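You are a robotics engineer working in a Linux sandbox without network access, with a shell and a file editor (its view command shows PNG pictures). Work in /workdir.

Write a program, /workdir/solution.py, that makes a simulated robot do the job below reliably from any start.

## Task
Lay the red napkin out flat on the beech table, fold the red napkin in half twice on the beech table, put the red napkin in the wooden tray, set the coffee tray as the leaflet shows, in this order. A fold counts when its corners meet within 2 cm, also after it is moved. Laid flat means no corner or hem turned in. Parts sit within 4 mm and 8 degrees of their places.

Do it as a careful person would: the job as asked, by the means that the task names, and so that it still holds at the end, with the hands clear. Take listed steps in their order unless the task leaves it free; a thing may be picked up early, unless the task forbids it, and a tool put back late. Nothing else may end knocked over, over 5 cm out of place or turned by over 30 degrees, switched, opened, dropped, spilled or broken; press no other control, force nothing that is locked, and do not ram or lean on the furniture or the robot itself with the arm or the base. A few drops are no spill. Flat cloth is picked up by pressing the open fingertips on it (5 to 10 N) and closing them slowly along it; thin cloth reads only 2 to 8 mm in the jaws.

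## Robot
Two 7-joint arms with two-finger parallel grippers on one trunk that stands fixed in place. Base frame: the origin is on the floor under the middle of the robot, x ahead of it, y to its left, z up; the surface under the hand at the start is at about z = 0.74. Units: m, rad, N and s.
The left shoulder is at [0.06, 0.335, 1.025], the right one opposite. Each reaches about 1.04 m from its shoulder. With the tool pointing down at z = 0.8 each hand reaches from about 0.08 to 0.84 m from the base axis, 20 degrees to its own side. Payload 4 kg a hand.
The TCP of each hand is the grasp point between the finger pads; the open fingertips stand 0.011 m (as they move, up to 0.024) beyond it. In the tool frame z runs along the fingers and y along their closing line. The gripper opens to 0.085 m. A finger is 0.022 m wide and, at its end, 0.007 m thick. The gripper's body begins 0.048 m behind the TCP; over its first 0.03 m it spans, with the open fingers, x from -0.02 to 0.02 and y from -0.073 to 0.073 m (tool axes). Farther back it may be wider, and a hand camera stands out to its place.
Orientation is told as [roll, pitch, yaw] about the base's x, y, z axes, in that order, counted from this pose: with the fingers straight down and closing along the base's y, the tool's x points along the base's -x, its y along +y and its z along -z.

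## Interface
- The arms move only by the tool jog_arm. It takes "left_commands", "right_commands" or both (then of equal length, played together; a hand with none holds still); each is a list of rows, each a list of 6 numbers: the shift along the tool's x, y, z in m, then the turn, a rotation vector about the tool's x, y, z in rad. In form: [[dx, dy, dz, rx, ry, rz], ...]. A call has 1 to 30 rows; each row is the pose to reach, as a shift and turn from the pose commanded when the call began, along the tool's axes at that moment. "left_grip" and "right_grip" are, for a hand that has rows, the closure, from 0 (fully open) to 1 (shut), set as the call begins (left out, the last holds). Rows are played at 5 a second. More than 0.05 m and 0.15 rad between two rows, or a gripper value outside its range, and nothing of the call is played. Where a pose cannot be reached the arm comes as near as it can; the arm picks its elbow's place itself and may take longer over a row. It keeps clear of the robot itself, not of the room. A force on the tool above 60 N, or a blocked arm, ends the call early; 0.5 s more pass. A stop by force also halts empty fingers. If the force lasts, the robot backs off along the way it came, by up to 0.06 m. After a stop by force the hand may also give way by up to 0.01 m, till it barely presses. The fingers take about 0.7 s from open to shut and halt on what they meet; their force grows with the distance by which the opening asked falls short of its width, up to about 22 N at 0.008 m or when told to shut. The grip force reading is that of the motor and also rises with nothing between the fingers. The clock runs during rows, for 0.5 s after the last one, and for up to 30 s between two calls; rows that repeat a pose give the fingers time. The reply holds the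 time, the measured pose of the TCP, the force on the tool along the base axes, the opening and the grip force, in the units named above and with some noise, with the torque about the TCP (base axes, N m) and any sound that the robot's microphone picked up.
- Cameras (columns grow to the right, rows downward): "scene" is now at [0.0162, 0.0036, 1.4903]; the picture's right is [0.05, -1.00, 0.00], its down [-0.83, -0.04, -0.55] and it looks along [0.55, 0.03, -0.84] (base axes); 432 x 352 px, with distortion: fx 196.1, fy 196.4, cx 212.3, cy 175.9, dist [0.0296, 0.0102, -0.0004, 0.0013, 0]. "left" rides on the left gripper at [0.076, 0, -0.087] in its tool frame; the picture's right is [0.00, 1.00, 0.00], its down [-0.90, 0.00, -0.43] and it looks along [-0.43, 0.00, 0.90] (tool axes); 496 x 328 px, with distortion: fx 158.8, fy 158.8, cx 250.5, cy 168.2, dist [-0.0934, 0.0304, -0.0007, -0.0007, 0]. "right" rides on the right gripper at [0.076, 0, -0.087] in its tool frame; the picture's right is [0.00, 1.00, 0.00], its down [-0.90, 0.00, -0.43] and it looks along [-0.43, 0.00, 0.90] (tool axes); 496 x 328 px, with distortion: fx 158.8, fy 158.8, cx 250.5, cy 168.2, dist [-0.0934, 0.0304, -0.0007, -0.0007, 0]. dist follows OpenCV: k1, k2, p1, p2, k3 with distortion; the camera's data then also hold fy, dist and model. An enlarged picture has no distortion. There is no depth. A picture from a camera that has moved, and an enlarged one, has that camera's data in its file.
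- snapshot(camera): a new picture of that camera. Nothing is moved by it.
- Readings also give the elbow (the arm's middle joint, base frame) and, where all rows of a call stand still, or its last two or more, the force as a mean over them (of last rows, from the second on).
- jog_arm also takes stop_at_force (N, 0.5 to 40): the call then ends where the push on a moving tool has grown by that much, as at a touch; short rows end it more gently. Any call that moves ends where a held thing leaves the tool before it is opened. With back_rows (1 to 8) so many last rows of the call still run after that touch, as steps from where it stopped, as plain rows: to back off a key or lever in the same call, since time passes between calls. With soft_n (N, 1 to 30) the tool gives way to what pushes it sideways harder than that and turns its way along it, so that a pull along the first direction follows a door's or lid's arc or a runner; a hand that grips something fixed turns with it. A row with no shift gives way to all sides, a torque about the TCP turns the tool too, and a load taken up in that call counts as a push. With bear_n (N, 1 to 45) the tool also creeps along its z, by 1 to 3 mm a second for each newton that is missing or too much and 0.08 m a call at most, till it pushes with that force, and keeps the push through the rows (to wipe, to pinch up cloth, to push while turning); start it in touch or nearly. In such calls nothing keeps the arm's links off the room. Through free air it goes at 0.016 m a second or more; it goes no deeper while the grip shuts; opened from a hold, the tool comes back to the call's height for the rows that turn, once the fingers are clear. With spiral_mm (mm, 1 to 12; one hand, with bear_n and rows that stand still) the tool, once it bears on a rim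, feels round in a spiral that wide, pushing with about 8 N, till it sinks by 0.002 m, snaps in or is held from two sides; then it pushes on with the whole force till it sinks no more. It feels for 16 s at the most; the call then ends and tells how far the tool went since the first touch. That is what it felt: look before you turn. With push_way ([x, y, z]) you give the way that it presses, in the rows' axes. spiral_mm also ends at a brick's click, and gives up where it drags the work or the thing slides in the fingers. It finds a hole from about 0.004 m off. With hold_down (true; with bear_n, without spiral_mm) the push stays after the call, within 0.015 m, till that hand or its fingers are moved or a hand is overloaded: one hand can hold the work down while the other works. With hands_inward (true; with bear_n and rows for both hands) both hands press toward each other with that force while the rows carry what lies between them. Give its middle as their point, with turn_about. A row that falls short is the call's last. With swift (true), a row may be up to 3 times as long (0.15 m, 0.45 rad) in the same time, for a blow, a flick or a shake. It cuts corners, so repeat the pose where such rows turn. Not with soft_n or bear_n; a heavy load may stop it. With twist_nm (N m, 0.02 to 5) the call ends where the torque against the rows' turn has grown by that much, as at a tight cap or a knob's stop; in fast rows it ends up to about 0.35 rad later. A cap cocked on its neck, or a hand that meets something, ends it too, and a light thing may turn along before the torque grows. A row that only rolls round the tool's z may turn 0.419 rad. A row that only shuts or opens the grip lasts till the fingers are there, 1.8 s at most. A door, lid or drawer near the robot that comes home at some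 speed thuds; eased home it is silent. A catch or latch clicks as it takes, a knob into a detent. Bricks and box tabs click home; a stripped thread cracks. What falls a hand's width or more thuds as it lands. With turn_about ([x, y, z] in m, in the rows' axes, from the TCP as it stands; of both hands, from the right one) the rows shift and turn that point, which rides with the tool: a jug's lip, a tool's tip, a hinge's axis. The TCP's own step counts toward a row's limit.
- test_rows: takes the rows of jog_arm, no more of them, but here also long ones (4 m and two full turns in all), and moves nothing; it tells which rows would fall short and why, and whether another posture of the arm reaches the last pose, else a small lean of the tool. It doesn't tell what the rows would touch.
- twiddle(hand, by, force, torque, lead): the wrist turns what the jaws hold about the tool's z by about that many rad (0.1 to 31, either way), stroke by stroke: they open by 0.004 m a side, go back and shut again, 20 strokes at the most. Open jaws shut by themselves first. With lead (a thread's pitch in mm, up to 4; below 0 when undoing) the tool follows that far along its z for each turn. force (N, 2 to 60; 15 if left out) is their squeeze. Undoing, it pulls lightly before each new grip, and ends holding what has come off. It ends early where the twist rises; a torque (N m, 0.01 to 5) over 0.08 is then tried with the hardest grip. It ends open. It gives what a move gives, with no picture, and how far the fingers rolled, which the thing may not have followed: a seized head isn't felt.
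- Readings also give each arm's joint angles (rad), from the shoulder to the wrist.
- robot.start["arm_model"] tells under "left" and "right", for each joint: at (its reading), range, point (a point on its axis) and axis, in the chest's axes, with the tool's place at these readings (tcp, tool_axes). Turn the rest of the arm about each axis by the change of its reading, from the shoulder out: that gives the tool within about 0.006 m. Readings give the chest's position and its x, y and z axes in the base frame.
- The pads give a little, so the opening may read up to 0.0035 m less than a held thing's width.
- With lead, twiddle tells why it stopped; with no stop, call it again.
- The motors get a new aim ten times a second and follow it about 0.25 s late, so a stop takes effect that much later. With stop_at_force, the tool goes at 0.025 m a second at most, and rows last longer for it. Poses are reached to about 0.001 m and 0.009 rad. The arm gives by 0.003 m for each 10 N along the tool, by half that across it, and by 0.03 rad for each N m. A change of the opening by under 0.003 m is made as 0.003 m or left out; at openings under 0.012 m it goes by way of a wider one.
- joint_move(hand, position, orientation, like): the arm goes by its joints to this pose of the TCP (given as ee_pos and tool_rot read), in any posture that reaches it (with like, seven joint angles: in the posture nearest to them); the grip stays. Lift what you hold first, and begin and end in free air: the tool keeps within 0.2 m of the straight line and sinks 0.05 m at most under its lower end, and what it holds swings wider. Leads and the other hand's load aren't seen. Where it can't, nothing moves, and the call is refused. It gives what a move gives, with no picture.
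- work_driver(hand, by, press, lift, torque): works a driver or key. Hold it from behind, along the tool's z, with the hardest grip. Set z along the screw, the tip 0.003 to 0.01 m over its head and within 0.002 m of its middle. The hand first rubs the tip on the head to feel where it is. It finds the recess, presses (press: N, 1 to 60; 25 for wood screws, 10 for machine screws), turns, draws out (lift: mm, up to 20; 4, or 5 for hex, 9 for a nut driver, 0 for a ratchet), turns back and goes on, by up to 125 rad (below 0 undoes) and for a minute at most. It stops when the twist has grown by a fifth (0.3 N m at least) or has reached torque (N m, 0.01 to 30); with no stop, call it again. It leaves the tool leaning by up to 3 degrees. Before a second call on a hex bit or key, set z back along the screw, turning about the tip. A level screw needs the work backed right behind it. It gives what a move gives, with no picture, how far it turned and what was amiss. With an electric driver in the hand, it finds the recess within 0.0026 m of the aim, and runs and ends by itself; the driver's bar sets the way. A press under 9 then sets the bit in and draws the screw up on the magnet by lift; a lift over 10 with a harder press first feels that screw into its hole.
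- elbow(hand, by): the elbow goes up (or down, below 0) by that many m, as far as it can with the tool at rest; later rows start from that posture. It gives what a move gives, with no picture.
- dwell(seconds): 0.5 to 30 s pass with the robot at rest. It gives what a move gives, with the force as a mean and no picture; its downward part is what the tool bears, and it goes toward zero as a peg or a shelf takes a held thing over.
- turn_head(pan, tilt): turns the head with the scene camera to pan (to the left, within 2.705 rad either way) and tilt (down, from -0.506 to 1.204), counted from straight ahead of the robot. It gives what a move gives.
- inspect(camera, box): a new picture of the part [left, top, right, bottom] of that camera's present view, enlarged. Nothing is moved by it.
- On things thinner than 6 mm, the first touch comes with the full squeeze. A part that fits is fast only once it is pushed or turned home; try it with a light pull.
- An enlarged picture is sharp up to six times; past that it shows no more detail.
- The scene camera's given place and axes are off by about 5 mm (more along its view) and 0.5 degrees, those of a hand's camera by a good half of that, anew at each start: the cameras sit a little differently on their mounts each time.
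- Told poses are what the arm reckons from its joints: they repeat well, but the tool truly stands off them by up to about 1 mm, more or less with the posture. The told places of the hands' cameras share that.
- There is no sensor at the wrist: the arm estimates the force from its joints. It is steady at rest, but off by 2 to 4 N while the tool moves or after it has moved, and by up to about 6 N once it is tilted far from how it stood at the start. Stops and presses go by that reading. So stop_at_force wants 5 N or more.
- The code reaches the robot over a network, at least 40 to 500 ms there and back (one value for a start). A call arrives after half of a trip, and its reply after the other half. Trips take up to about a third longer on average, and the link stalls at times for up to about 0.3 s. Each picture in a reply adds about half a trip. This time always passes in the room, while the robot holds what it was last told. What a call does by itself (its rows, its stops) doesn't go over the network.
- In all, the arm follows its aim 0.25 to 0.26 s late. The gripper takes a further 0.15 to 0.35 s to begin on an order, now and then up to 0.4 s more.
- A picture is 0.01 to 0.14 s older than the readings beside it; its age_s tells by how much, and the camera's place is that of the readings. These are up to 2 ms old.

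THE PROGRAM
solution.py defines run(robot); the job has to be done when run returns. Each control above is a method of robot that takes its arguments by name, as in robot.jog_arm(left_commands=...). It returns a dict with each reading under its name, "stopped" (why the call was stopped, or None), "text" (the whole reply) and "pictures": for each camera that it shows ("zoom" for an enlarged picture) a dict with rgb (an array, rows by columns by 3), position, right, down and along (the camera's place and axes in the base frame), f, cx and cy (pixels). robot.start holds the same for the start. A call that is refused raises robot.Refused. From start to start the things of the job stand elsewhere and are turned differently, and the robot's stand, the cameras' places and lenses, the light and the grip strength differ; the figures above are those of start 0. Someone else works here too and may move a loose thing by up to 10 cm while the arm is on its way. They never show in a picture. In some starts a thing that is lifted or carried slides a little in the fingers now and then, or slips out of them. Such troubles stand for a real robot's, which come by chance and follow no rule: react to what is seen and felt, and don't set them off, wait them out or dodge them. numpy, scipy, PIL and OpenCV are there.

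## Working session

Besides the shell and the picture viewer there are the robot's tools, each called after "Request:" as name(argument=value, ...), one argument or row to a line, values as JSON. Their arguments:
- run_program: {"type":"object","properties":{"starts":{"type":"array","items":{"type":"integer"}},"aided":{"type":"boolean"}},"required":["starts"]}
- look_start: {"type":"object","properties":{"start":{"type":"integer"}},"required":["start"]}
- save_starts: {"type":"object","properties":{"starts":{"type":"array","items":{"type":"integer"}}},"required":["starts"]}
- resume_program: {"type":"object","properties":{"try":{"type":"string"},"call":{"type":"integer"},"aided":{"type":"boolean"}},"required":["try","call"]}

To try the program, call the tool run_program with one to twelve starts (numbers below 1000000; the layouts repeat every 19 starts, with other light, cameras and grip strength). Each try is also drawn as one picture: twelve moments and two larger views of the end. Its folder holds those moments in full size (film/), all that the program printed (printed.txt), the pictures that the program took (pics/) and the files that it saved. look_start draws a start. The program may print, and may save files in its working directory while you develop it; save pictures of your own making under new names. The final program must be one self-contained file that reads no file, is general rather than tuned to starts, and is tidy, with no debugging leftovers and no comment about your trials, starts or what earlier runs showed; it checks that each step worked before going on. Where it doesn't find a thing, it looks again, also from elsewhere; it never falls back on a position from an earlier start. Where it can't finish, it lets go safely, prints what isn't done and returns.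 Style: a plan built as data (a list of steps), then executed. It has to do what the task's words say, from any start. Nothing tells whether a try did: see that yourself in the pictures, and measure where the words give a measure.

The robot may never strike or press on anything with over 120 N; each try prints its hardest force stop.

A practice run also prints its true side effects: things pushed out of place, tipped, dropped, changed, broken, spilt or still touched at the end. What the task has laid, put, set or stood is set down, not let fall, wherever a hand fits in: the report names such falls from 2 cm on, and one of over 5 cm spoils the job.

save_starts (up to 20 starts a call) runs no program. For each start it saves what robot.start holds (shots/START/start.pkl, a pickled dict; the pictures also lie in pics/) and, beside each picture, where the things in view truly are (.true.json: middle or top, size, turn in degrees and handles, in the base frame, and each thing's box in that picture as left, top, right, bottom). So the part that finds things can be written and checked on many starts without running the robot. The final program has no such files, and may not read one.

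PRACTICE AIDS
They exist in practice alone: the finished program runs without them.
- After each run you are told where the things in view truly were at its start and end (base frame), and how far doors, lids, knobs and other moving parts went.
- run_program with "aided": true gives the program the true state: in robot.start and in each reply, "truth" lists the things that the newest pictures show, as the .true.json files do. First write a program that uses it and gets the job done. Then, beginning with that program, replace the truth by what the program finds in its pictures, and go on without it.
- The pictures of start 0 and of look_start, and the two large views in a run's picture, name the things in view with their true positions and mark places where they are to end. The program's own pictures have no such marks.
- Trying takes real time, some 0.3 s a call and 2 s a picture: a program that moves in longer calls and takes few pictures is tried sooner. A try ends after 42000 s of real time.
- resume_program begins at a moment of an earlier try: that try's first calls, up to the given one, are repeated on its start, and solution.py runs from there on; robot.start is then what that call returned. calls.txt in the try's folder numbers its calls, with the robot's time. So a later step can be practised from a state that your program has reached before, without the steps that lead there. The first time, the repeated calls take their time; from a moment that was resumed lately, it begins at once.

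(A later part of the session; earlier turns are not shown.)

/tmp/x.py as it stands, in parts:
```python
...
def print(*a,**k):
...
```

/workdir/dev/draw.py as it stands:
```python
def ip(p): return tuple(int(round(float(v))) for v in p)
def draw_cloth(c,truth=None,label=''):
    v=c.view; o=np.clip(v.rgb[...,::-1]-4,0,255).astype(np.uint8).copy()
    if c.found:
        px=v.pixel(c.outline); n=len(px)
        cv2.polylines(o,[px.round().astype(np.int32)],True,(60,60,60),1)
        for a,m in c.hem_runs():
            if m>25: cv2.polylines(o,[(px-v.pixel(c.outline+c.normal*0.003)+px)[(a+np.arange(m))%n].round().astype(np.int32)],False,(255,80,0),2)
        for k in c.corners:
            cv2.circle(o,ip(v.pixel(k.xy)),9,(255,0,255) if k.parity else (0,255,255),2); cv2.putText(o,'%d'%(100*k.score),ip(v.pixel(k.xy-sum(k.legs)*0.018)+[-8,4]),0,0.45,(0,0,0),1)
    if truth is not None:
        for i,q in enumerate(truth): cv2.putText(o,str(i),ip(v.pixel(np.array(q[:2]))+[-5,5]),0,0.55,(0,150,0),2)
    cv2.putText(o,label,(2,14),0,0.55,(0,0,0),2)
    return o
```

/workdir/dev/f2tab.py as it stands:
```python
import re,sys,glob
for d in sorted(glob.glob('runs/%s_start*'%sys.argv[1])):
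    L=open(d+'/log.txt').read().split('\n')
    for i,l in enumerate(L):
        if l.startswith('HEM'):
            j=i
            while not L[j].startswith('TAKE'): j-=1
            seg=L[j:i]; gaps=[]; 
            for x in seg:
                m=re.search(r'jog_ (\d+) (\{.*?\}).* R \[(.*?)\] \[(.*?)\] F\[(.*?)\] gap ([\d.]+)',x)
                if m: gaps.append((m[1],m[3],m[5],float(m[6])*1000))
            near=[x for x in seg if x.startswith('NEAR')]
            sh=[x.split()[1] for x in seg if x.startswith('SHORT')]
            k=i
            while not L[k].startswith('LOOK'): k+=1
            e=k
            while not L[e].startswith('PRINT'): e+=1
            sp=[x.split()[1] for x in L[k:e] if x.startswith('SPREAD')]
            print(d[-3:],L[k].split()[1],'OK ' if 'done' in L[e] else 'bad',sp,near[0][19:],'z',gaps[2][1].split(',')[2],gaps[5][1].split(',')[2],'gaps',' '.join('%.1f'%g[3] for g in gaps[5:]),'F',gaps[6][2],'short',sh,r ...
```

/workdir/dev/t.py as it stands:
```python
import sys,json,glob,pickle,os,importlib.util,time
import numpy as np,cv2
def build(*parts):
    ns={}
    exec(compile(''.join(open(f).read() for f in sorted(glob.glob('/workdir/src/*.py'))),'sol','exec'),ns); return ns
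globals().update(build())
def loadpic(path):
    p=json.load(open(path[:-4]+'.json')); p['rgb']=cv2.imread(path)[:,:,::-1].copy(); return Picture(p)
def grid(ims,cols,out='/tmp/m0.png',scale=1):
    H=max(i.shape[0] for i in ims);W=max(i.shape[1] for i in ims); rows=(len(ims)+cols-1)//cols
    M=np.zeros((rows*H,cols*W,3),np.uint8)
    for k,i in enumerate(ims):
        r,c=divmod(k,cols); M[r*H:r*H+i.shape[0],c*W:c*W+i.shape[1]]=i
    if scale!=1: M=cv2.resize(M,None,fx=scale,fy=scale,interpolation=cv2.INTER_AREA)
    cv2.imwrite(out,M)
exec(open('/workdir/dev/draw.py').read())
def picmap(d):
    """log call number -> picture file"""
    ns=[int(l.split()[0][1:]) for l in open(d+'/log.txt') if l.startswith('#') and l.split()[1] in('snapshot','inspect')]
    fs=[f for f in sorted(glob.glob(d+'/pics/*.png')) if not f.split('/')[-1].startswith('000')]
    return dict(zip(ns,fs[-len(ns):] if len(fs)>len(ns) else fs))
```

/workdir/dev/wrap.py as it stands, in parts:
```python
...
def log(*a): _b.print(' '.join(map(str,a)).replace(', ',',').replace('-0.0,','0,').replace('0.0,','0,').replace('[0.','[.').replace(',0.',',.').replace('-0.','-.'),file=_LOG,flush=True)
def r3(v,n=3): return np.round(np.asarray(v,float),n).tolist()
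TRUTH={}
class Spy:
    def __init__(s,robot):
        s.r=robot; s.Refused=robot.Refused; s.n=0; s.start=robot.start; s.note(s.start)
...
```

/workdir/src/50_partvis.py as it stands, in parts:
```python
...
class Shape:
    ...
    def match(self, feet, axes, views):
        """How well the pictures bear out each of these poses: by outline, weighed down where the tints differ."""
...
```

Request:
run_program(
  starts=[120,121,122,123,124,125,132,133,135,137,145,148],
  aided=true,
)

```text
start 120: the program ran to its end; ended at 494 s after 270 calls; force stops 0; side effects: guest basket was pushed out of place; picture: runs/052_start120/film.png
truly, at the start (base frame, m): red napkin middle [0.428, -0.045, 0.756], its own corners [[0.427, -0.021, 0.74], [0.536, -0.038, 0.743], [0.394, -0.109, 0.743], [0.315, 0.027, 0.741]], 23% lying open; beech table top [0.6, -0.02, 0.74], turned -90.0 degrees; wooden tray inside top [0.405, 0.304, 0.745], turned -89.0 degrees; copper coffee tray middle [0.306, -0.285, 0.745], turned -86.0 degrees; coffee saucer middle [0.54, -0.277, 0.754], turned -78.0 degrees; small water tumbler middle [0.441, -0.268, 0.78], turned -78.0 degrees; brass sweet dish middle [0.462, -0.348, 0.757], turned -78.0 degrees; lemon cologne bottle middle [0.493, -0.403, 0.784], turned -78.0 degrees; guest cup middle [0.577, -0.402, 0.772], turned -78.0 degrees; domed dish lid middle [0.486, -0.464, 0.767], turned -78.0 degrees; coffee tray leaflet middle [0.713, 0.02, 0.873], turned -90.0 degrees; wooden tray middle [0.405, 0.304, 0.754], turned -89.0 degrees; crockery tray middle [0.52, -0.355, 0.744], turned -78.0 degrees
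truly, at the end (base frame, m): red napkin middle [0.364, 0.007, 0.745], its own corners [[0.303, -0.08, 0.748], [0.294, -0.06, 0.747], [0.298, -0.061, 0.741], [0.297, -0.053, 0.747]], 27% lying open; beech table top [0.6, -0.02, 0.74], turned -90.0 degrees; wooden tray inside top [0.403, 0.469, 0.745], turned -90.0 degrees; copper coffee tray middle [0.306, -0.285, 0.745], turned -86.0 degrees; coffee saucer middle [0.54, -0.277, 0.754], turned -78.0 degrees; small water tumbler middle [0.441, -0.268, 0.78], turned -78.0 degrees; brass sweet dish middle [0.462, -0.348, 0.757], turned -78.0 degrees; lemon cologne bottle middle [0.493, -0.403, 0.784], turned -78.0 degrees; guest cup middle [0.577, -0.402, 0.772], turned -78.0 degrees; domed dish lid middle [0.486, -0.464, 0.767], turned -78.0 degrees; wooden tray middle [0.403, 0.469, 0.754], turned -90.0 degrees; crockery tray middle [0.52, -0.355, 0.744], turned -78.0 degrees
flat 408 0.97; fold1 [6, 19];  the second fold is not true 27/27; time up 493.1;

start 121: the program ran to its end; ended at 528 s after 314 calls; force stops 0; side effects: guest basket was pushed out of place; picture: runs/052_start121/film.png
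truly, at the start (base frame, m): red napkin middle [0.459, 0.06, 0.762], its own corners [[0.443, 0.043, 0.741], [0.549, 0.063, 0.741], [0.384, 0.028, 0.769], [0.36, 0.055, 0.741]], 18% lying open; beech table top [0.6, 0.03, 0.74], turned -90.0 degrees; wooden tray inside top [0.449, 0.246, 0.745], turned -78.0 degrees; copper coffee tray middle [0.302, -0.292, 0.745], turned -92.0 degrees; coffee saucer middle [0.54, -0.227, 0.754], turned -78.0 degrees; small water tumbler middle [0.441, -0.218, 0.78], turned -78.0 degrees; brass sweet dish middle [0.462, -0.298, 0.757], turned -78.0 degrees; lemon cologne bottle middle [0.493, -0.353, 0.784], turned -78.0 degrees; guest cup middle [0.606, -0.333, 0.772], turned -14.0 degrees; domed dish lid middle [0.486, -0.414, 0.767], turned -78.0 degrees; crockery tray middle [0.52, -0.305, 0.744], turned -78.0 degrees; wooden tray middle [0.449, 0.246, 0.754], turned -78.0 degrees; coffee tray leaflet middle [0.722, 0.027, 0.873], turned -94.0 degrees
truly, at the end (base frame, m): red napkin middle [0.361, -0.001, 0.744], its own corners [[0.286, -0.066, 0.751], [0.287, -0.071, 0.752], [0.304, -0.077, 0.743], [0.296, -0.067, 0.746]], 27% lying open; beech table top [0.6, 0.03, 0.74], turned -90.0 degrees; wooden tray inside top [0.449, 0.486, 0.745], turned -79.0 degrees; copper coffee tray middle [0.302, -0.292, 0.745], turned -92.0 degrees; coffee saucer middle [0.54, -0.227, 0.754], turned -78.0 degrees; small water tumbler middle [0.441, -0.218, 0.78], turned -78.0 degrees; brass sweet dish middle [0.462, -0.298, 0.757], turned -78.0 degrees; lemon cologne bottle middle [0.493, -0.353, 0.784], turned -78.0 degrees; guest cup middle [0.606, -0.333, 0.772], turned -14.0 degrees; domed dish lid middle [0.486, -0.414, 0.767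], turned -78.0 degrees; wooden tray middle [0.449, 0.486, 0.754], turned -79.0 degrees; crockery tray middle [0.52, -0.305, 0.744], turned -78.0 degrees
flat 169 0.98; fold1 [5, 9]; (est 20)  the second fold is not true 24/25; flat 440 0.99; fold1 [6, 10]; (est 15)  the second fold is not true 21/22; time up 528.0;

start 122: the program ran to its end; ended at 515 s after 252 calls; force stops 0; side effects: guest basket was pushed out of place; picture: runs/052_start122/film.png
truly, at the start (base frame, m): red napkin middle [0.432, -0.078, 0.761], its own corners [[0.413, -0.092, 0.741], [0.522, -0.097, 0.742], [0.389, -0.096, 0.765], [0.337, -0.049, 0.741]], 18% lying open; beech table top [0.6, -0.07, 0.74], turned -90.0 degrees; wooden tray inside top [0.44, 0.253, 0.745], turned -85.0 degrees; copper coffee tray middle [0.292, -0.434, 0.745], turned -90.0 degrees; coffee saucer middle [0.54, -0.327, 0.754], turned -78.0 degrees; small water tumbler middle [0.441, -0.319, 0.78], turned -78.0 degrees; brass sweet dish middle [0.462, -0.398, 0.757], turned -78.0 degrees; lemon cologne bottle middle [0.493, -0.453, 0.784], turned -78.0 degrees; guest cup middle [0.622, -0.474, 0.776], turned 37.0 degrees; domed dish lid middle [0.486, -0.515, 0.767], turned -78.0 degrees; crockery tray middle [0.52, -0.405, 0.744], turned -78.0 degrees; wooden tray middle [0.44, 0.253, 0.754], turned -85.0 degrees; coffee tray leaflet middle [0.743, -0.138, 0.873], turned -102.0 degrees
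truly, at the end (base frame, m): red napkin middle [0.497, 0.027, 0.749], its own corners [[0.601, 0.068, 0.742], [0.57, 0.091, 0.751], [0.333, 0.007, 0.741], [0.521, -0.129, 0.772]], 45% lying open; beech table top [0.6, -0.07, 0.74], turned -90.0 degrees; wooden tray inside top [0.438, 0.378, 0.745], turned -86.0 degrees; copper coffee tray middle [0.292, -0.434, 0.745], turned -90.0 degrees; coffee saucer middle [0.54, -0.327, 0.754], turned -78.0 degrees; small water tumbler middle [0.441, -0.319, 0.78], turned -78.0 degrees; brass sweet dish middle [0.462, -0.398, 0.757], turned -78.0 degrees; lemon cologne bottle middle [0.493, -0.453, 0.784], turned -78.0 degrees; guest cup middle [0.622, -0.474, 0.776], turned 37.0 degrees; domed dish lid middle [0.486, -0.515, 0.767], turned -78.0 degrees; wooden tray middle [0.438, 0.378, 0.754], turned -86.0 degrees; crockery tray middle [0.52, -0.405, 0.744], turned -78.0 degrees
flat 282 0.99; fold1 [4, 9];  the second fold is not true 31/38; time up 514.9;

start 123: the program ran to its end; ended at 493 s after 246 calls; force stops 0; side effects: guest basket was pushed out of place; picture: runs/052_start123/film.png
truly, at the start (base frame, m): red napkin middle [0.361, -0.025, 0.759], its own corners [[0.367, -0.006, 0.741], [0.458, -0.035, 0.741], [0.347, -0.081, 0.755], [0.223, -0.006, 0.741]], 22% lying open; beech table top [0.6, 0.03, 0.74], turned -90.0 degrees; wooden tray inside top [0.412, 0.296, 0.745], turned -55.0 degrees; copper coffee tray middle [0.307, -0.33, 0.745], turned -87.0 degrees; coffee saucer middle [0.54, -0.227, 0.754], turned -78.0 degrees; small water tumbler middle [0.441, -0.219, 0.78], turned -78.0 degrees; brass sweet dish middle [0.462, -0.298, 0.757], turned -78.0 degrees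; lemon cologne bottle middle [0.493, -0.353, 0.784], turned -78.0 degrees; guest cup middle [0.701, -0.339, 0.768], turned -13.0 degrees; domed dish lid middle [0.486, -0.415, 0.767], turned -78.0 degrees; crockery tray middle [0.52, -0.305, 0.744], turned -78.0 degrees; wooden tray middle [0.412, 0.296, 0.754], turned -55.0 degrees; coffee tray leaflet middle [0.738, 0.02, 0.873], turned -94.0 degrees
truly, at the end (base frame, m): red napkin middle [0.49, 0.007, 0.747], its own corners [[0.457, -0.141, 0.752], [0.429, 0.016, 0.765], [0.531, 0.158, 0.741], [0.377, 0.025, 0.752]], 43% lying open; beech table top [0.6, 0.03, 0.74], turned -90.0 degrees; wooden tray inside top [0.412, 0.465, 0.745], turned -56.0 degrees; copper coffee tray middle [0.307, -0.33, 0.745], turned -87.0 degrees; coffee saucer middle [0.54, -0.227, 0.754], turned -78.0 degrees; small water tumbler middle [0.441, -0.219, 0.78], turned -78.0 degrees; brass sweet dish middle [0.462, -0.298, 0.757], turned -78.0 degrees; lemon cologne bottle middle [0.493, -0.353, 0.784], turned -78.0 degrees; guest cup middle [0.701, -0.339, 0.768], turned -13.0 degrees; domed dish lid middle [0.486, -0.415, 0.767], turned -78.0 degrees; wooden tray middle [0.412, 0.465, 0.754], turned -56.0 degrees; crockery tray middle [0.52, -0.305, 0.744], turned -78.0 degrees
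time up 493.1;

start 124: the program ran to its end; ended at 517 s after 237 calls; force stops 0; side effects: guest basket was pushed out of place; picture: runs/052_start124/film.png
truly, at the start (base frame, m): red napkin middle [0.419, -0.043, 0.756], its own corners [[0.399, -0.043, 0.74], [0.508, -0.057, 0.741], [0.383, -0.073, 0.745], [0.303, 0.003, 0.741]], 22% lying open; beech table top [0.6, -0.07, 0.74], turned -90.0 degrees; wooden tray inside top [0.471, 0.196, 0.745], turned -92.0 degrees; copper coffee tray middle [0.301, -0.406, 0.745], turned -90.0 degrees; coffee saucer middle [0.54, -0.327, 0.754], turned -78.0 degrees; small water tumbler middle [0.441, -0.319, 0.78], turned -78.0 degrees; brass sweet dish middle [0.462, -0.398, 0.757], turned -78.0 degrees; lemon cologne bottle middle [0.493, -0.453, 0.784], turned -78.0 degrees; guest cup middle [0.592, -0.465, 0.772], turned 113.0 degrees; domed dish lid middle [0.486, -0.515, 0.767], turned -78.0 degrees; wooden tray middle [0.471, 0.196, 0.754], turned -92.0 degrees; crockery tray middle [0.52, -0.405, 0.744], turned -78.0 degrees; coffee tray leaflet middle [0.752, -0.107, 0.873], turned -96.0 degrees
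truly, at the end (base frame, m): red napkin middle [0.443, 0.004, 0.744], its own corners [[0.451, -0.119, 0.745], [0.331, -0.152, 0.741], [0.313, 0.14, 0.741], [0.535, 0.138, 0.752]], 71% lying open; beech table top [0.6, -0.07, 0.74], turned -90.0 degrees; wooden tray inside top [0.472, 0.376, 0.745], turned -92.0 degrees; copper coffee tray middle [0.301, -0.406, 0.745], turned -90.0 degrees; coffee saucer middle [0.54, -0.327, 0.754], turned -78.0 degrees; small water tumbler middle [0.441, -0.319, 0.78], turned -78.0 degrees; brass sweet dish middle [0.462, -0.398, 0.757], turned -78.0 degrees; lemon cologne bottle middle [0.493, -0.453, 0.784], turned -78.0 degrees; guest cup middle [0.592, -0.465, 0.772], turned 113.0 degrees; domed dish lid middle [0.486, -0.515, 0.767], turned -78.0 degrees; wooden tray middle [0.472, 0.376, 0.754], turned -92.0 degrees; crockery tray middle [0.52, -0.405, 0.744], turned -78.0 degrees
flat 248 0.98; fold1 [9, 16];  the second fold is not true 143/143; time up 516.2;

start 125: the program ran to its end; ended at 619 s after 340 calls; force stops 0; side effects: guest basket was pushed out of place; picture: runs/052_start125/film.png
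truly, at the start (base frame, m): red napkin middle [0.459, -0.019, 0.762], its own corners [[0.443, -0.025, 0.741], [0.546, -0.038, 0.741], [0.467, -0.051, 0.786], [0.35, 0.019, 0.741]], 18% lying open; beech table top [0.6, 0.03, 0.74], turned -90.0 degrees; wooden tray inside top [0.405, 0.384, 0.745], turned -89.0 degrees; copper coffee tray middle [0.302, -0.274, 0.745], turned -89.0 degrees; coffee saucer middle [0.54, -0.227, 0.754], turned -78.0 degrees; small water tumbler middle [0.441, -0.219, 0.78], turned -78.0 degrees; brass sweet dish middle [0.462, -0.298, 0.757], turned -78.0 degrees; lemon cologne bottle middle [0.493, -0.353, 0.784], turned -78.0 degrees; guest cup middle [0.609, -0.355, 0.772], turned 36.0 degrees; domed dish lid middle [0.486, -0.415, 0.767], turned -78.0 degrees; coffee tray leaflet middle [0.675, 0.103, 0.873], turned -94.0 degrees; crockery tray middle [0.52, -0.305, 0.744], turned -78.0 degrees; wooden tray middle [0.405, 0.384, 0.754], turned -89.0 degrees
truly, at the end (base frame, m): red napkin middle [0.411, 0.48, 0.749], its own corners [[0.361, 0.398, 0.753], [0.37, 0.393, 0.748], [0.38, 0.387, 0.749], [0.367, 0.392, 0.747]], 26% lying open; beech table top [0.6, 0.03, 0.74], turned -90.0 degrees; wooden tray inside top [0.407, 0.485, 0.745], turned -89.0 degrees; copper coffee tray middle [0.302, -0.274, 0.745], turned -89.0 degrees; coffee saucer middle [0.54, -0.227, 0.754], turned -78.0 degrees; small water tumbler middle [0.441, -0.219, 0.78], turned -78.0 degrees; brass sweet dish middle [0.462, -0.298, 0.757], turned -78.0 degrees; lemon cologne bottle middle [0.493, -0.353, 0.784], turned -78.0 degrees; guest cup middle [0.609, -0.355, 0.772], turned 36.0 degrees; domed dish lid middle [0.486, -0.415, 0.767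], turned -78.0 degrees; wooden tray middle [0.407, 0.485, 0.754], turned -89.0 degrees; crockery tray middle [0.52, -0.305, 0.744], turned -78.0 degrees
flat 174 0.99; fold1 [0, 5]; (est 7) fold2 261 8/8; (est 17)  the napkin does not lie folded in the wooden tray 14/15; flat 486 0.99; fold1 [8, 10]; (est 12) fold2 576 17/18; (est 14) tray 618 21/22;

start 132: the program ran to its end; ended at 473 s after 238 calls; force stops 0; side effects: guest basket was pushed out of place; picture: runs/052_start132/film.png
truly, at the start (base frame, m): red napkin middle [0.432, 0.039, 0.758], its own corners [[0.427, 0.034, 0.741], [0.537, 0.047, 0.741], [0.455, 0.009, 0.785], [0.292, 0.025, 0.741]], 23% lying open; beech table top [0.65, 0.03, 0.74], turned -90.0 degrees; wooden tray inside top [0.428, 0.29, 0.745], turned -102.0 degrees; copper coffee tray middle [0.35, -0.285, 0.745], turned -92.0 degrees; coffee saucer middle [0.59, -0.227, 0.754], turned -78.0 degrees; small water tumbler middle [0.491, -0.219, 0.78], turned -78.0 degrees; brass sweet dish middle [0.512, -0.298, 0.757], turned -78.0 degrees; lemon cologne bottle middle [0.543, -0.353, 0.784], turned -78.0 degrees; guest cup middle [0.627, -0.352, 0.772], turned -78.0 degrees; domed dish lid middle [0.536, -0.415, 0.767], turned -78.0 degrees; wooden tray middle [0.428, 0.29, 0.754], turned -102.0 degrees; crockery tray middle [0.57, -0.305, 0.744], turned -78.0 degrees; coffee tray leaflet middle [0.775, 0.031, 0.873], turned -89.0 degrees
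truly, at the end (base frame, m): red napkin middle [0.536, 0.019, 0.748], its own corners [[0.563, 0.202, 0.741], [0.426, -0.008, 0.743], [0.492, -0.044, 0.743], [0.432, 0.015, 0.765]], 32% lying open; beech table top [0.65, 0.03, 0.74], turned -90.0 degrees; wooden tray inside top [0.428, 0.495, 0.745], turned -102.0 degrees; copper coffee tray middle [0.35, -0.285, 0.745], turned -92.0 degrees; coffee saucer middle [0.59, -0.227, 0.754], turned -78.0 degrees; small water tumbler middle [0.491, -0.219, 0.78], turned -78.0 degrees; brass sweet dish middle [0.512, -0.298, 0.757], turned -78.0 degrees; lemon cologne bottle middle [0.543, -0.353, 0.784], turned -78.0 degrees; guest cup middle [0.627, -0.352, 0.772], turned -78.0 degrees; domed dish lid middle [0.536, -0.415, 0.767], turned -78.0 degrees; wooden tray middle [0.428, 0.495, 0.754], turned -102.0 degrees; crockery tray middle [0.57, -0.305, 0.744], turned -78.0 degrees
flat 281 0.96; fold1 [0, 3]; (est 15)  the second fold is not true 15/19; time up 472.8;

start 133: the program ran to its end; ended at 479 s after 245 calls; force stops 0; side effects: guest basket was pushed out of place; picture: runs/052_start133/film.png
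truly, at the start (base frame, m): red napkin middle [0.348, 0.021, 0.762], its own corners [[0.337, 0.018, 0.741], [0.433, 0.04, 0.741], [0.354, 0.007, 0.788], [0.227, 0.003, 0.741]], 21% lying open; beech table top [0.6, 0.03, 0.74], turned -90.0 degrees; wooden tray inside top [0.395, 0.237, 0.745], turned -120.0 degrees; copper coffee tray middle [0.305, -0.269, 0.745], turned -94.0 degrees; coffee saucer middle [0.54, -0.227, 0.754], turned -78.0 degrees; small water tumbler middle [0.441, -0.219, 0.78], turned -78.0 degrees; brass sweet dish middle [0.462, -0.298, 0.757], turned -78.0 degrees; lemon cologne bottle middle [0.493, -0.353, 0.784], turned -78.0 degrees; guest cup middle [0.577, -0.352, 0.772], turned -78.0 degrees; domed dish lid middle [0.486, -0.415, 0.767], turned -78.0 degrees; wooden tray middle [0.395, 0.237, 0.754], turned -120.0 degrees; crockery tray middle [0.52, -0.305, 0.744], turned -78.0 degrees; coffee tray leaflet middle [0.74, -0.052, 0.873], turned -82.0 degrees
truly, at the end (base frame, m): red napkin middle [0.5, 0.079, 0.751], its own corners [[0.53, -0.026, 0.788], [0.412, 0.144, 0.741], [0.397, 0.121, 0.747], [0.515, -0.035, 0.741]], 26% lying open; beech table top [0.6, 0.03, 0.74], turned -90.0 degrees; wooden tray inside top [0.398, 0.462, 0.745], turned -120.0 degrees; copper coffee tray middle [0.305, -0.269, 0.745], turned -94.0 degrees; coffee saucer middle [0.54, -0.227, 0.754], turned -78.0 degrees; small water tumbler middle [0.441, -0.219, 0.78], turned -78.0 degrees; brass sweet dish middle [0.462, -0.298, 0.757], turned -78.0 degrees; lemon cologne bottle middle [0.493, -0.353, 0.784], turned -78.0 degrees; guest cup middle [0.577, -0.352, 0.772], turned -78.0 degrees; domed dish lid middle [0.486, -0.415, 0.767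], turned -78.0 degrees; wooden tray middle [0.398, 0.462, 0.754], turned -120.0 degrees; crockery tray middle [0.52, -0.305, 0.744], turned -78.0 degrees
flat 304 0.98; fold1 [5, 8]; (est 16)  the second fold is not true 20/22; time up 479.2;

start 135: the program ran to its end; ended at 554 s after 286 calls; force stops 0; side effects: guest basket was pushed out of place; picture: runs/052_start135/film.png
truly, at the start (base frame, m): red napkin middle [0.491, -0.089, 0.761], its own corners [[0.479, -0.089, 0.74], [0.573, -0.099, 0.746], [0.446, -0.112, 0.765], [0.361, -0.079, 0.741]], 21% lying open; beech table top [0.6, -0.07, 0.74], turned -90.0 degrees; wooden tray inside top [0.385, 0.294, 0.745], turned -91.0 degrees; copper coffee tray middle [0.302, -0.441, 0.745], turned -90.0 degrees; coffee saucer middle [0.54, -0.327, 0.754], turned -78.0 degrees; small water tumbler middle [0.441, -0.319, 0.78], turned -78.0 degrees; brass sweet dish middle [0.462, -0.398, 0.757], turned -78.0 degrees; lemon cologne bottle middle [0.493, -0.453, 0.784], turned -78.0 degrees; guest cup middle [0.577, -0.452, 0.772], turned -78.0 degrees; domed dish lid middle [0.486, -0.515, 0.767], turned -78.0 degrees; crockery tray middle [0.52, -0.405, 0.744], turned -78.0 degrees; coffee tray leaflet middle [0.657, -0.023, 0.873], turned -86.0 degrees; wooden tray middle [0.385, 0.294, 0.754], turned -91.0 degrees
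truly, at the end (base frame, m): red napkin middle [0.368, 0.006, 0.742], its own corners [[0.505, 0.146, 0.751], [0.229, 0.141, 0.741], [0.227, -0.146, 0.741], [0.515, -0.125, 0.741]], 95% lying open; beech table top [0.6, -0.07, 0.74], turned -90.0 degrees; wooden tray inside top [0.385, 0.371, 0.745], turned -90.0 degrees; copper coffee tray middle [0.302, -0.441, 0.745], turned -90.0 degrees; coffee saucer middle [0.54, -0.327, 0.754], turned -78.0 degrees; small water tumbler middle [0.441, -0.319, 0.78], turned -78.0 degrees; brass sweet dish middle [0.462, -0.398, 0.757], turned -78.0 degrees; lemon cologne bottle middle [0.493, -0.453, 0.784], turned -78.0 degrees; guest cup middle [0.577, -0.452, 0.772], turned -78.0 degrees; domed dish lid middle [0.486, -0.515, 0.767], turned -78.0 degrees; wooden tray middle [0.385, 0.371, 0.754], turned -90.0 degrees; crockery tray middle [0.52, -0.405, 0.744], turned -78.0 degrees
flat 137 0.97;  the first fold is not true 200/200; time up 554.3;

start 137: the program ran to its end; ended at 518 s after 265 calls; force stops 0; side effects: guest basket was pushed out of place; picture: runs/052_start137/film.png
truly, at the start (base frame, m): red napkin middle [0.393, -0.076, 0.765], its own corners [[0.376, -0.076, 0.741], [0.478, -0.062, 0.741], [0.379, -0.099, 0.75], [0.279, -0.066, 0.741]], 17% lying open; beech table top [0.6, -0.07, 0.74], turned -90.0 degrees; wooden tray inside top [0.425, 0.191, 0.745], turned -62.0 degrees; copper coffee tray middle [0.308, -0.382, 0.745], turned -89.0 degrees; coffee saucer middle [0.54, -0.327, 0.754], turned -78.0 degrees; small water tumbler middle [0.441, -0.319, 0.78], turned -78.0 degrees; brass sweet dish middle [0.462, -0.398, 0.757], turned -78.0 degrees; lemon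 cologne bottle middle [0.493, -0.453, 0.784], turned -78.0 degrees; guest cup middle [0.585, -0.476, 0.772], turned 94.0 degrees; domed dish lid middle [0.486, -0.515, 0.767], turned -78.0 degrees; wooden tray middle [0.425, 0.191, 0.754], turned -62.0 degrees; coffee tray leaflet middle [0.74, -0.042, 0.873], turned -83.0 degrees; crockery tray middle [0.52, -0.405, 0.744], turned -78.0 degrees
truly, at the end (base frame, m): red napkin middle [0.362, -0.052, 0.745], its own corners [[0.296, -0.116, 0.743], [0.304, -0.113, 0.756], [0.294, -0.122, 0.745], [0.295, -0.122, 0.744]], 25% lying open; beech table top [0.6, -0.07, 0.74], turned -90.0 degrees; wooden tray inside top [0.425, 0.379, 0.745], turned -62.0 degrees; copper coffee tray middle [0.308, -0.382, 0.745], turned -89.0 degrees; coffee saucer middle [0.54, -0.327, 0.754], turned -78.0 degrees; small water tumbler middle [0.441, -0.319, 0.78], turned -78.0 degrees; brass sweet dish middle [0.462, -0.398, 0.757], turned -78.0 degrees; lemon cologne bottle middle [0.493, -0.453, 0.784], turned -78.0 degrees; guest cup middle [0.585, -0.476, 0.772], turned 94.0 degrees; domed dish lid middle [0.486, -0.515, 0.767], turned -78.0 degrees; wooden tray middle [0.425, 0.379, 0.754], turned -62.0 degrees; crockery tray middle [0.52, -0.405, 0.744], turned -78.0 degrees
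flat 431 0.95; fold1 [3, 5];  the second fold is not true 13/17; time up 517.3;

start 145: the program ran to its end; ended at 508 s after 271 calls; force stops 0; side effects: guest basket was pushed out of place; picture: runs/052_start145/film.png
truly, at the start (base frame, m): red napkin middle [0.406, 0.063, 0.758], its own corners [[0.388, 0.068, 0.741], [0.506, 0.062, 0.741], [0.395, 0.022, 0.766], [0.277, 0.096, 0.741]], 22% lying open; beech table top [0.6, 0.03, 0.74], turned -90.0 degrees; wooden tray inside top [0.456, 0.303, 0.745], turned -76.0 degrees; copper coffee tray middle [0.312, -0.288, 0.745], turned -91.0 degrees; coffee saucer middle [0.54, -0.227, 0.754], turned -78.0 degrees; small water tumbler middle [0.441, -0.219, 0.78], turned -78.0 degrees; brass sweet dish middle [0.462, -0.298, 0.757], turned -78.0 degrees; lemon cologne bottle middle [0.493, -0.353, 0.784], turned -78.0 degrees; guest cup middle [0.596, -0.402, 0.772], turned -74.0 degrees; domed dish lid middle [0.486, -0.415, 0.767], turned -78.0 degrees; wooden tray middle [0.456, 0.303, 0.754], turned -76.0 degrees; crockery tray middle [0.52, -0.305, 0.744], turned -78.0 degrees; coffee tray leaflet middle [0.757, 0.012, 0.873], turned -89.0 degrees
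truly, at the end (base frame, m): red napkin middle [0.392, 0.068, 0.743], its own corners [[0.241, 0.199, 0.741], [0.504, 0.195, 0.741], [0.544, -0.062, 0.743], [0.268, -0.086, 0.758]], 92% lying open; beech table top [0.6, 0.03, 0.74], turned -90.0 degrees; wooden tray inside top [0.454, 0.484, 0.745], turned -77.0 degrees; copper coffee tray middle [0.312, -0.288, 0.745], turned -91.0 degrees; coffee saucer middle [0.54, -0.227, 0.754], turned -78.0 degrees; small water tumbler middle [0.441, -0.219, 0.78], turned -78.0 degrees; brass sweet dish middle [0.462, -0.298, 0.757], turned -78.0 degrees; lemon cologne bottle middle [0.493, -0.353, 0.784], turned -78.0 degrees; guest cup middle [0.596, -0.402, 0.772], turned -74.0 degrees; domed dish lid middle [0.486, -0.415, 0.767], turned -78.0 degrees; wooden tray middle [0.454, 0.484, 0.754], turned -77.0 degrees; crockery tray middle [0.52, -0.305, 0.744], turned -78.0 degrees
flat 129 1.0; fold1 [2, 16]; (est 21)  the second fold is not true 25/26; time up 507.7;

start 148: the program ran to its end; ended at 470 s after 262 calls; force stops 0; side effects: guest basket was pushed out of place; picture: runs/052_start148/film.png
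truly, at the start (base frame, m): red napkin middle [0.353, -0.018, 0.762], its own corners [[0.359, -0.01, 0.74], [0.462, -0.035, 0.744], [0.319, -0.063, 0.777], [0.214, 0.016, 0.741]], 24% lying open; beech table top [0.6, 0.03, 0.74], turned -90.0 degrees; wooden tray inside top [0.431, 0.234, 0.745], turned -85.0 degrees; copper coffee tray middle [0.31, -0.3, 0.745], turned -90.0 degrees; coffee saucer middle [0.54, -0.227, 0.754], turned -78.0 degrees; small water tumbler middle [0.441, -0.219, 0.78], turned -78.0 degrees; brass sweet dish middle [0.462, -0.298, 0.757], turned -78.0 degrees; lemon cologne bottle middle [0.493, -0.353, 0.784], turned -78.0 degrees; guest cup middle [0.577, -0.352, 0.772], turned -78.0 degrees; domed dish lid middle [0.486, -0.415, 0.767], turned -78.0 degrees; wooden tray middle [0.431, 0.234, 0.754], turned -85.0 degrees; coffee tray leaflet middle [0.722, 0.065, 0.873], turned -94.0 degrees; crockery tray middle [0.52, -0.305, 0.744], turned -78.0 degrees
truly, at the end (base frame, m): red napkin middle [0.4, 0.043, 0.75], its own corners [[0.251, 0.069, 0.741], [0.288, 0.102, 0.749], [0.553, 0.02, 0.751], [0.388, 0.091, 0.743]], 33% lying open; beech table top [0.6, 0.03, 0.74], turned -90.0 degrees; wooden tray inside top [0.433, 0.477, 0.745], turned -84.0 degrees; copper coffee tray middle [0.31, -0.3, 0.745], turned -90.0 degrees; coffee saucer middle [0.54, -0.227, 0.754], turned -78.0 degrees; small water tumbler middle [0.441, -0.219, 0.78], turned -78.0 degrees; brass sweet dish middle [0.462, -0.298, 0.757], turned -78.0 degrees; lemon cologne bottle middle [0.493, -0.353, 0.784], turned -78.0 degrees; guest cup middle [0.577, -0.352, 0.772], turned -78.0 degrees; domed dish lid middle [0.486, -0.415, 0.767], turned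 -78.0 degrees; wooden tray middle [0.433, 0.477, 0.754], turned -84.0 degrees; crockery tray middle [0.52, -0.305, 0.744], turned -78.0 degrees
flat 162 0.98; fold1 [2, 4]; (est 13) fold2 253 13/13; (est 15) tray 293 13/13; time up 469.6;
```

```bash
cd /workdir; python3 dev/f2tab.py 052; python3 dev/ly.py 052
```

```text
120 20 bad []  [0,-1.0]} z .761 .766 gaps 4.1 3.1 3.1 F 0,1.0,-.0 short ['17.4', '-2.1'] [.151,.167,.146,.147]
121 11 bad ['19.6']  [0,.0]} z .76 .765 gaps 3.6 3.2 3.2 3.2 F 2.0,2.0,-.0 short ['10.6', '1.7', '-2.6'] [.15,.156,.154,.149]
121 24 bad ['15.2']  [0,.0]} z .76 .765 gaps 4.0 3.6 3.6 3.6 F 2.0,3.0,-.0 short ['18.2', '5.0', '-5.4'] [.148,.155,.155,.149]
122 14 bad []  [-2.0,.0]} z .761 .766 gaps 3.2 3.2 3.2 F -2.0,0,-1.0 short ['0.9', '-.1'] [.147,.137,.143,.141]
124 12 bad []  [1.0,.0]} z .76 .765 gaps 8.1 5.9 5.9 5.9 5.9 F 0,1.0,2.0 short ['56.5', '39.2', '15.1'] [.173,.212,.148,.15]
125 10 OK  ['6.7']  [-3.0,-1.0]} z .76 .765 gaps 2.9 2.9 2.9 F 0,-2.0,-1.0 short ['5.4', '-1.6'] [.149,.149,.146,.146]
125 26 OK  ['11.8']  [-1.0,.0]} z .76 .765 gaps 5.2 3.9 3.9 F 0,-1.0,1.0 short ['11.9', '-.2'] [.143,.153,.152,.146]
132 14 bad ['15.0']  [-1.0,1.0]} z .76 .765 gaps 3.2 3.2 3.2 F -1.0,-1.0,.0 short ['10.5', '-1.9'] [.141,.148,.161,.149]
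133 14 bad ['16.2']  [3.0,1.0]} z .76 .765 gaps 7.2 3.2 3.2 F 3.0,0,-1.0 short ['23.4', '-2.2'] [.15,.155,.146,.144]
137 19 bad []  [-4.0,-3.0]} z .761 .766 gaps 8.0 2.7 F 0,1.0,-1.0 short ['-1.6'] [.153,.151,.151,.14]
145 09 bad ['21.3']  [-1.0,.0]} z .76 .765 gaps 2.7 2.7 2.7 2.7 F 0,-1.0,.0 short ['21.2', '0.6', '-2.8'] [.151,.162,.158,.153]
148 11 OK  ['13.5']  [0,-3.0]} z .761 .765 gaps 4.1 2.9 2.9 2.9 F -1.0,2.0,5.0 short ['9.9', '2.2', '-3.2'] [.15,.155,.154,.15]
120 20 table  -8   1   6 |  19  -5   8 |  -2   3   7 | max 27 3d 27 head -91
121 11 table   9  -6  -1 |   6  12   4 |  -2  14   8 | max 23 3d 25 head -93
121 14 table  34   0 -46 |  42 -23 -36 |  30 -18 -35 | max 47 3d 59 head 222
121 24 table  10  -9  -3 |   4   9   6 |  -1  10   6 | max 21 3d 23 head -92
122 14 table   3  -2   0 |   4  -6  14 | -27 -13  26 | max 32 3d 41 head -59
122 15 table   4  -1   1 |   4  -7  15 | -26 -11  23 | max 31 3d 38 head -60
122 17 table   5   6  -1 |  34  27   6 |  13 -20   1 | max 51 3d 51 head -41
125 10 table   1   2   1 |   8  -1   0 |   3  -3   6 | max 8 3d 8 head -88
125 13 tray    1   0   2 |   5 -11   1 |  -4 -14   5 | max 14 3d 15 head -65
125 17 table  -4   3  -2 |   0   3   7 |  -8  -1  11 | max 9 3d 14 head 17
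125 26 table  10  -5   1 |   3   6   0 |   0   8   8 | max 16 3d 17 head -91
125 29 tray    9  -7   1 |   0   3  -1 |  -7   6   5 | max 21 3d 21 head -70
132 14 table   0   0   2 |  11   5   8 |  -3  13  16 | max 15 3d 20 head -99
132 15 table   0   1   2 |  11   5   7 |  -2  13  14 | max 15 3d 19 head -98
132 17 table  14   5   5 |  24  19   0 |   9  36   1 | max 36 3d 36 head -72
133 14 table   6  -1   1 |  15 -11  12 |  -1  -3  12 | max 18 3d 22 head -88
137 19 table   6   1   1 |   6   2   3 |  -3  -8  14 | max 13 3d 18 head -91
145 09 table   5  15   2 |  16  20  10 |   1  25   7 | max 25 3d 27 head -94
145 12 table  29  22   1 |  23   1   0 |  48  11   2 | max 49 3d 49 head -103
148 11 table  -1   0   1 |  12   2   2 |   2   0   7 | max 13 3d 13 head -91
148 12 table  -1  -1   1 |  12   2   0 |   1  -1   6 | max 13 3d 13 head -90
148 14 tray   -2  -2   1 |   7  -3   4 |  -5  -8   7 | max 13 3d 13 head -65
148 15 tray   -1  -2   1 |   8  -3   2 |  -4  -8   6 | max 13 3d 13 head -65
148 18 table  28   3   0 |  64   5   0 |  54  11   1 | max 63 3d 63 head -61
```

Request:
save_starts(
  starts=[0],
)

```text
shots/0: start.pkl, pics/000_scene.true.json, pics/000_right.true.json, pics/000_left.true.json
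```

```bash
cd /workdir; cat > /tmp/q.py <<'EOF'
import glob,re,ast,numpy as np,sys
for d in sorted(glob.glob('runs/%s_start*'%sys.argv[1])):
    L=open(d+'/log.txt').read().split('\n'); order=None; rows=[]; state=None
    for l in L:
        m=re.match(r'TRUE (\S+) (\S+) (\S+) (\[\[.*\]\])',l)
        if m:
            C=np.array(ast.literal_eval(m[4])); last=(m[1],C)
            if float(m[2])>0.9:
                c=C[:,:2]-C[:,:2].mean(0); order=[int(np.argmax(c@v)) for v in((1,-1),(-1,-1),(-1,1),(1,1))]
            if state and order: rows.append((m[1],C[order]))
        if l.startswith('PRINT'):
            if state:
                print(d[-3:],l[6:70])
                o=rows[0][1][0]
                for t,C in rows:
                    D=C-np.r_[o[:2],0.74]; D=np.c_[-D[:,1],-D[:,0],D[:,2]]
                    print('   %8s'%t,*['%4d %4d %3d |'%tuple((1000*q).round()) for q in D])
            rows=[]; state='done: fold the napkin in half ' in l and 'again' not in l or 'done: fold the napkin in half again' in l and False
EOF
python3 /tmp/q.py 052
```

```text
120 493 s,could not fold the napkin in half again: the second fold i
         19    0    0   1 |  -14  -14  18 | -304    1   5 | -297    1   4 |
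       page   -6    1   1 |  -15   -3  13 |  -32   -4  35 |  -44  -11  40 |
    prewipe   -6    1   1 |  -15    1   9 |    8   -8  21 |   -9    1  18 |
    prewipe   -6    2   1 |  -15    2   9 |    9   -7  19 |   -8    4  13 |
         20   -6    2   1 |  -14    3   7 |   13   -3   9 |   -8    5   8 |
    prewipe   -6    2   1 |  -14    3   7 |   13   -3   9 |   -8    5   8 |
         21   -6    2   1 |  -14    3   7 |   13   -3   8 |   -7    6   7 |
121 257 s,could not fold the napkin in half again: the second fold i
         10    0    0   3 |    8   -6   1 | -289    2   2 | -294    3   1 |
       page   -1    1   4 |    8   -5   1 |  -46    3  30 |  -47    9  23 |
    prewipe   -1    1   2 |    8   -5   1 |    4   12   7 |   -6   15  16 |
    prewipe   -1    1   2 |    8   -5   1 |    4   13   7 |   -5   15  13 |
         11   -1    1   2 |    8   -5   1 |    4   13   6 |   -4   15  10 |
    prewipe   -1    1   2 |    8   -5   1 |    4   13   6 |   -4   15  10 |
         12   -1    1   2 |    8   -5   1 |    4   13   6 |   -4   16  10 |
121 528 s,could not fold the napkin in half again: the second fold i
         23    0    0  10 |    8   -6   8 | -287    3   2 | -293    3   1 |
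       page    5    1  10 |   16   -6   4 |  -39    2  25 |  -39    4  23 |
    prewipe    6    1  10 |   17   -6   4 |   12   12  18 |    2   12  24 |
    prewipe    6    2   9 |   17   -5   5 |   11   13  16 |    6   13  17 |
         24    8    4   6 |   18   -5   3 |   12   13  12 |    7   14  12 |
    prewipe    8    4   6 |   18   -5   3 |   12   13  12 |    7   14  12 |
         25    8    4   6 |   18   -4   3 |   12   13  12 |    7   14  11 |
122 378 s,could not fold the napkin in half again: the second fold i
         13    0    0   1 |    3   -3   1 | -288   -4   2 | -296    1   1 |
       page   -3    0   1 |    0   -3   1 |  -28  -24  45 |  -44  -23  48 |
    prewipe   -2    0   1 |    1   -3   1 |    0  -11  13 |  -79   -2   6 |
    prewipe    5   -3   1 |    8   -6   2 |    5  -10  16 |  -45   -3  27 |
         14   18  -10   1 |   20  -13   1 |   18  -17  15 |  -12   -7  27 |
    prewipe   18  -10   1 |   20  -13   1 |   18  -17  15 |  -12   -7  27 |
         15   18  -10   1 |   21  -13   2 |   18  -18  16 |  -10   -7  24 |
124 340 s,could not fold the napkin in half again: the second fold i
         11    0    0   1 |   -2   16   1 | -298   20   2 | -289   17   2 |
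       page   65   -1   1 |   60   18   1 |    6   -6  57 |  -86   37   2 |
    prewipe   66   -1   1 |   60   19   1 |   31   17  12 |  -92   42   1 |
    prewipe   66   -1   1 |   61   19   1 |   30   19  13 |  -65   57   1 |
         12   66   -1   1 |   61   19   1 |   30   19  14 |  -65   57   1 |
125 261 s,done: fold the napkin in half again real 4424
         09    0    0   4 |    0    0   7 | -296    0   8 | -293    4   2 |
       page   -4    1   4 |   -3    1   7 |  -46   -6  39 |  -53  -11  35 |
    prewipe   -4    1   3 |   -3    2   4 |    5   -2   4 |   -3   -7  12 |
    prewipe   -4    1   1 |   -3    3   2 |    4    0   2 |   -4   -2   7 |
         10   -4    1   1 |   -3    3   2 |    4    0   1 |   -1   -2   7 |
    prewipe   -4    1   1 |   -3    3   2 |    4    0   1 |   -1   -2   7 |
         11   -4    2   1 |   -3    3   2 |    4    1   1 |   -1   -1   7 |
125 576 s,done: fold the napkin in half again real 7061
         25    0    0   2 |    7   -5   5 | -285    1  10 | -295    4   5 |
       page   -4    0   2 |    5   -4   5 |  -39  -11  43 |  -53  -10  37 |
    prewipe   -4    0   1 |    6   -5   2 |   -2    3   2 |   -4    6  13 |
    prewipe   -4    0   1 |    6   -5   2 |   -2    4   1 |   -3    7  11 |
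         26   -4    0   1 |    6   -5   2 |   -1    6   1 |   -4    8   9 |
    prewipe   -4    0   1 |    6   -5   2 |   -1    6   1 |   -4    8   9 |
         27   -4    1   1 |    6   -5   2 |   -1    6   1 |   -4    9   8 |
132 379 s,could not fold the napkin in half again: the second fold i
         13    0    0   1 |    0    0   5 | -295   -4   3 | -293   -1   1 |
       page   -4    0   4 |   -4    0   7 |  -44   -5  36 |  -61   -3  19 |
    prewipe   -4    1   1 |   -4    1   4 |    6    4  14 |  -20    8  21 |
    prewipe   -4    1   1 |   -4    1   3 |    5    7  12 |  -16   11  23 |
         14   -4    1   1 |   -4    1   3 |    6    8   9 |   -9   13  17 |
    prewipe   -4    1   1 |   -4    1   3 |    6    8   9 |   -9   13  17 |
         15   -4    1   1 |   -4    2   3 |    6    8   8 |   -8   14  15 |
133 388 s,could not fold the napkin in half again: the second fold i
         13    0    0   1 |    5    0   2 | -285   -5  10 | -292   -1   1 |
       page    3   -1   2 |    9   -1   5 |  -30  -19  40 |  -31   -6  27 |
    prewipe    3    0   1 |    9   -1   2 |   15  -14  16 |   -1   -5  17 |
    prewipe    3    0   1 |    9   -1   2 |   15  -14  17 |   -2   -5  18 |
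         14    3    0   1 |    9   -1   2 |   18  -11  13 |    2   -3  13 |
    prewipe    3    0   1 |    9   -1   2 |   18  -11  13 |    2   -3  13 |
         15    3    0   1 |    9   -1   2 |   19  -11  12 |    1   -2  12 |
137 517 s,could not fold the napkin in half again: the second fold i
         18    0    0   2 |    5   -2   7 | -286   -5  12 | -287   -2   1 |
       page   -2    0   1 |    3   -2   8 |  -43   -9  42 |  -54  -18  32 |
    prewipe   -2    0   3 |    4   -1   7 |    2   -1  16 |  -21  -10  26 |
    prewipe   -2    0   3 |    4    0   5 |    4    1   6 |  -10  -10  19 |
         19   -2    0   3 |    4    1   4 |    4    2   6 |   -5   -8  17 |
    prewipe   -2    0   3 |    4    1   4 |    4    2   6 |   -5   -8  17 |
         20   -2    0   3 |    4    1   4 |    4    2   5 |   -5   -8  16 |
145 223 s,could not fold the napkin in half again: the second fold i
         08    0    0   1 |    5   16   1 | -291   21   1 | -289   22   1 |
       page    6    1   2 |   11   17   2 |  -33   14  33 |  -30   24  23 |
    prewipe    7    4   1 |   10   19   3 |   21   24  12 |    3   28  14 |
    prewipe    7    4   1 |   11   19   3 |   21   25  12 |    5   28  12 |
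         09    7    4   1 |   11   19   3 |   21   25  11 |    6   29   8 |
    prewipe    7    4   1 |   11   19   3 |   21   25  11 |    6   29   8 |
         10    7    4   1 |   11   19   3 |   21   25  10 |    6   29   7 |
148 253 s,done: fold the napkin in half again real 4541
         10    0    0   1 |   -4    0   2 | -297    1   1 | -295    2   1 |
       page    1    1   1 |   -1    0   2 |  -47  -24  53 |  -41  -21  47 |
    prewipe    1    1   1 |    0    1   2 |   13    3   6 |    1   -7  11 |
    prewipe    1    1   1 |    0    1   2 |   13    3   4 |    2    0   7 |
         11    1    1   1 |    0    1   2 |   13    3   3 |    3    1   8 |
    prewipe    1    1   1 |    0    1   2 |   13    3   3 |    3    1   8 |
         12    1    2   1 |    0    1   2 |   13    4   1 |    2    1   7 |
```

```bash
cd /workdir; cat dev/zq.py; cat dev/t.py; ls runs/052_start120/pics | tail -20
```

```text
"""zq.py run cols px start:tag ... : close top views of the folded napkin with its true corners"""
import sys; exec(open('/workdir/dev/t.py').read())
def looks(run,s):
    d=f'/workdir/runs/{run}_start{s}'; pm=picmap(d); out={}; L=open(d+'/log.txt').read().split('\n')
    for i,l in enumerate(L):
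        if l.startswith(('LOOK','INTO')):
            w=l.split(); t=L[i+1].split(); im=cv2.imread(d+'/top_%s.png'%w[1])
            out[w[1]]=(pm[int(w[3])],eval(t[4]) if t and t[0]=='TRUE' else None,t[2] if len(t)>2 else '',w[0]=='INTO')
    return out
def where(P,z):
    c=P.position[:2]+P.axes[2,:2]*(z-P.position[2])/P.axes[2,2]; v=TopView(P,c-0.4,c+0.4,0.002,z)
    m=(v.red>0.85)&(v.yellow<0.3)&v.seen; m=ndimage.binary_opening(m,np.ones((2,2))); l,n=ndimage.label(ndimage.binary_dilation(m,iterations=8))
    k=np.argmax(np.bincount(l[m])); return v.xy[m&(l==k)].mean(0)
if __name__=='__main__':
    run,cols,px=sys.argv[1],int(sys.argv[2]),int(sys.argv[3]); ims=[]; R=float(os.environ.get('R',0.115))
    for a in sys.argv[4:]:
        s,tag=a.split(':'); f,C,op,tray=looks(run,s)[tag]; P=loadpic(f); z=0.747 if tray else 0.742; c=where(P,z)
        v=TopView(P,c-R,c+R,2*R/px,z); o=np.clip(v.rgb[...,::-1]-4,0,255).astype(np.uint8).copy()
        for i,q in enumerate(C or []):
            p=ip(v.pixel(np.array(q[:2]))); cv2.circle(o,p,2,[(0,200,0),(255,0,0),(0,0,0),(0,255,255)][i],-1)
        cv2.putText(o,a+' z'+','.join('%d'%(1000*q[2]-740) for q in C or []),(2,12),0,0.45,(0,0,0),1); ims.append(o)
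    grid(ims,cols)
import sys,json,glob,pickle,os,importlib.util,time
import numpy as np,cv2
def build(*parts):
    ns={}
    exec(compile(''.join(open(f).read() for f in sorted(glob.glob('/workdir/src/*.py'))),'sol','exec'),ns); return ns
globals().update(build())
def loadpic(path):
    p=json.load(open(path[:-4]+'.json')); p['rgb']=cv2.imread(path)[:,:,::-1].copy(); return Picture(p)
def grid(ims,cols,out='/tmp/m0.png',scale=1):
    H=max(i.shape[0] for i in ims);W=max(i.shape[1] for i in ims); rows=(len(ims)+cols-1)//cols
    M=np.zeros((rows*H,cols*W,3),np.uint8)
    for k,i in enumerate(ims):
        r,c=divmod(k,cols); M[r*H:r*H+i.shape[0],c*W:c*W+i.shape[1]]=i
    if scale!=1: M=cv2.resize(M,None,fx=scale,fy=scale,interpolation=cv2.INTER_AREA)
    cv2.imwrite(out,M)
exec(open('/workdir/dev/draw.py').read())
def picmap(d):
    """log call number -> picture file"""
    ns=[int(l.split()[0][1:]) for l in open(d+'/log.txt') if l.startswith('#') and l.split()[1] in('snapshot','inspect')]
    fs=[f for f in sorted(glob.glob(d+'/pics/*.png')) if not f.split('/')[-1].startswith('000')]
    return dict(zip(ns,fs[-len(ns):] if len(fs)>len(ns) else fs))
272_zoom.json
272_zoom.png
274_right.json
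274_right.png
283_zoom.json
283_zoom.png
285_zoom.json
285_zoom.png
293_scene.json
293_scene.png
298_scene.json
298_scene.png
304_zoom.json
304_zoom.png
305_scene.json
305_scene.png
311_zoom.json
311_zoom.png
312_zoom.json
312_zoom.png
```

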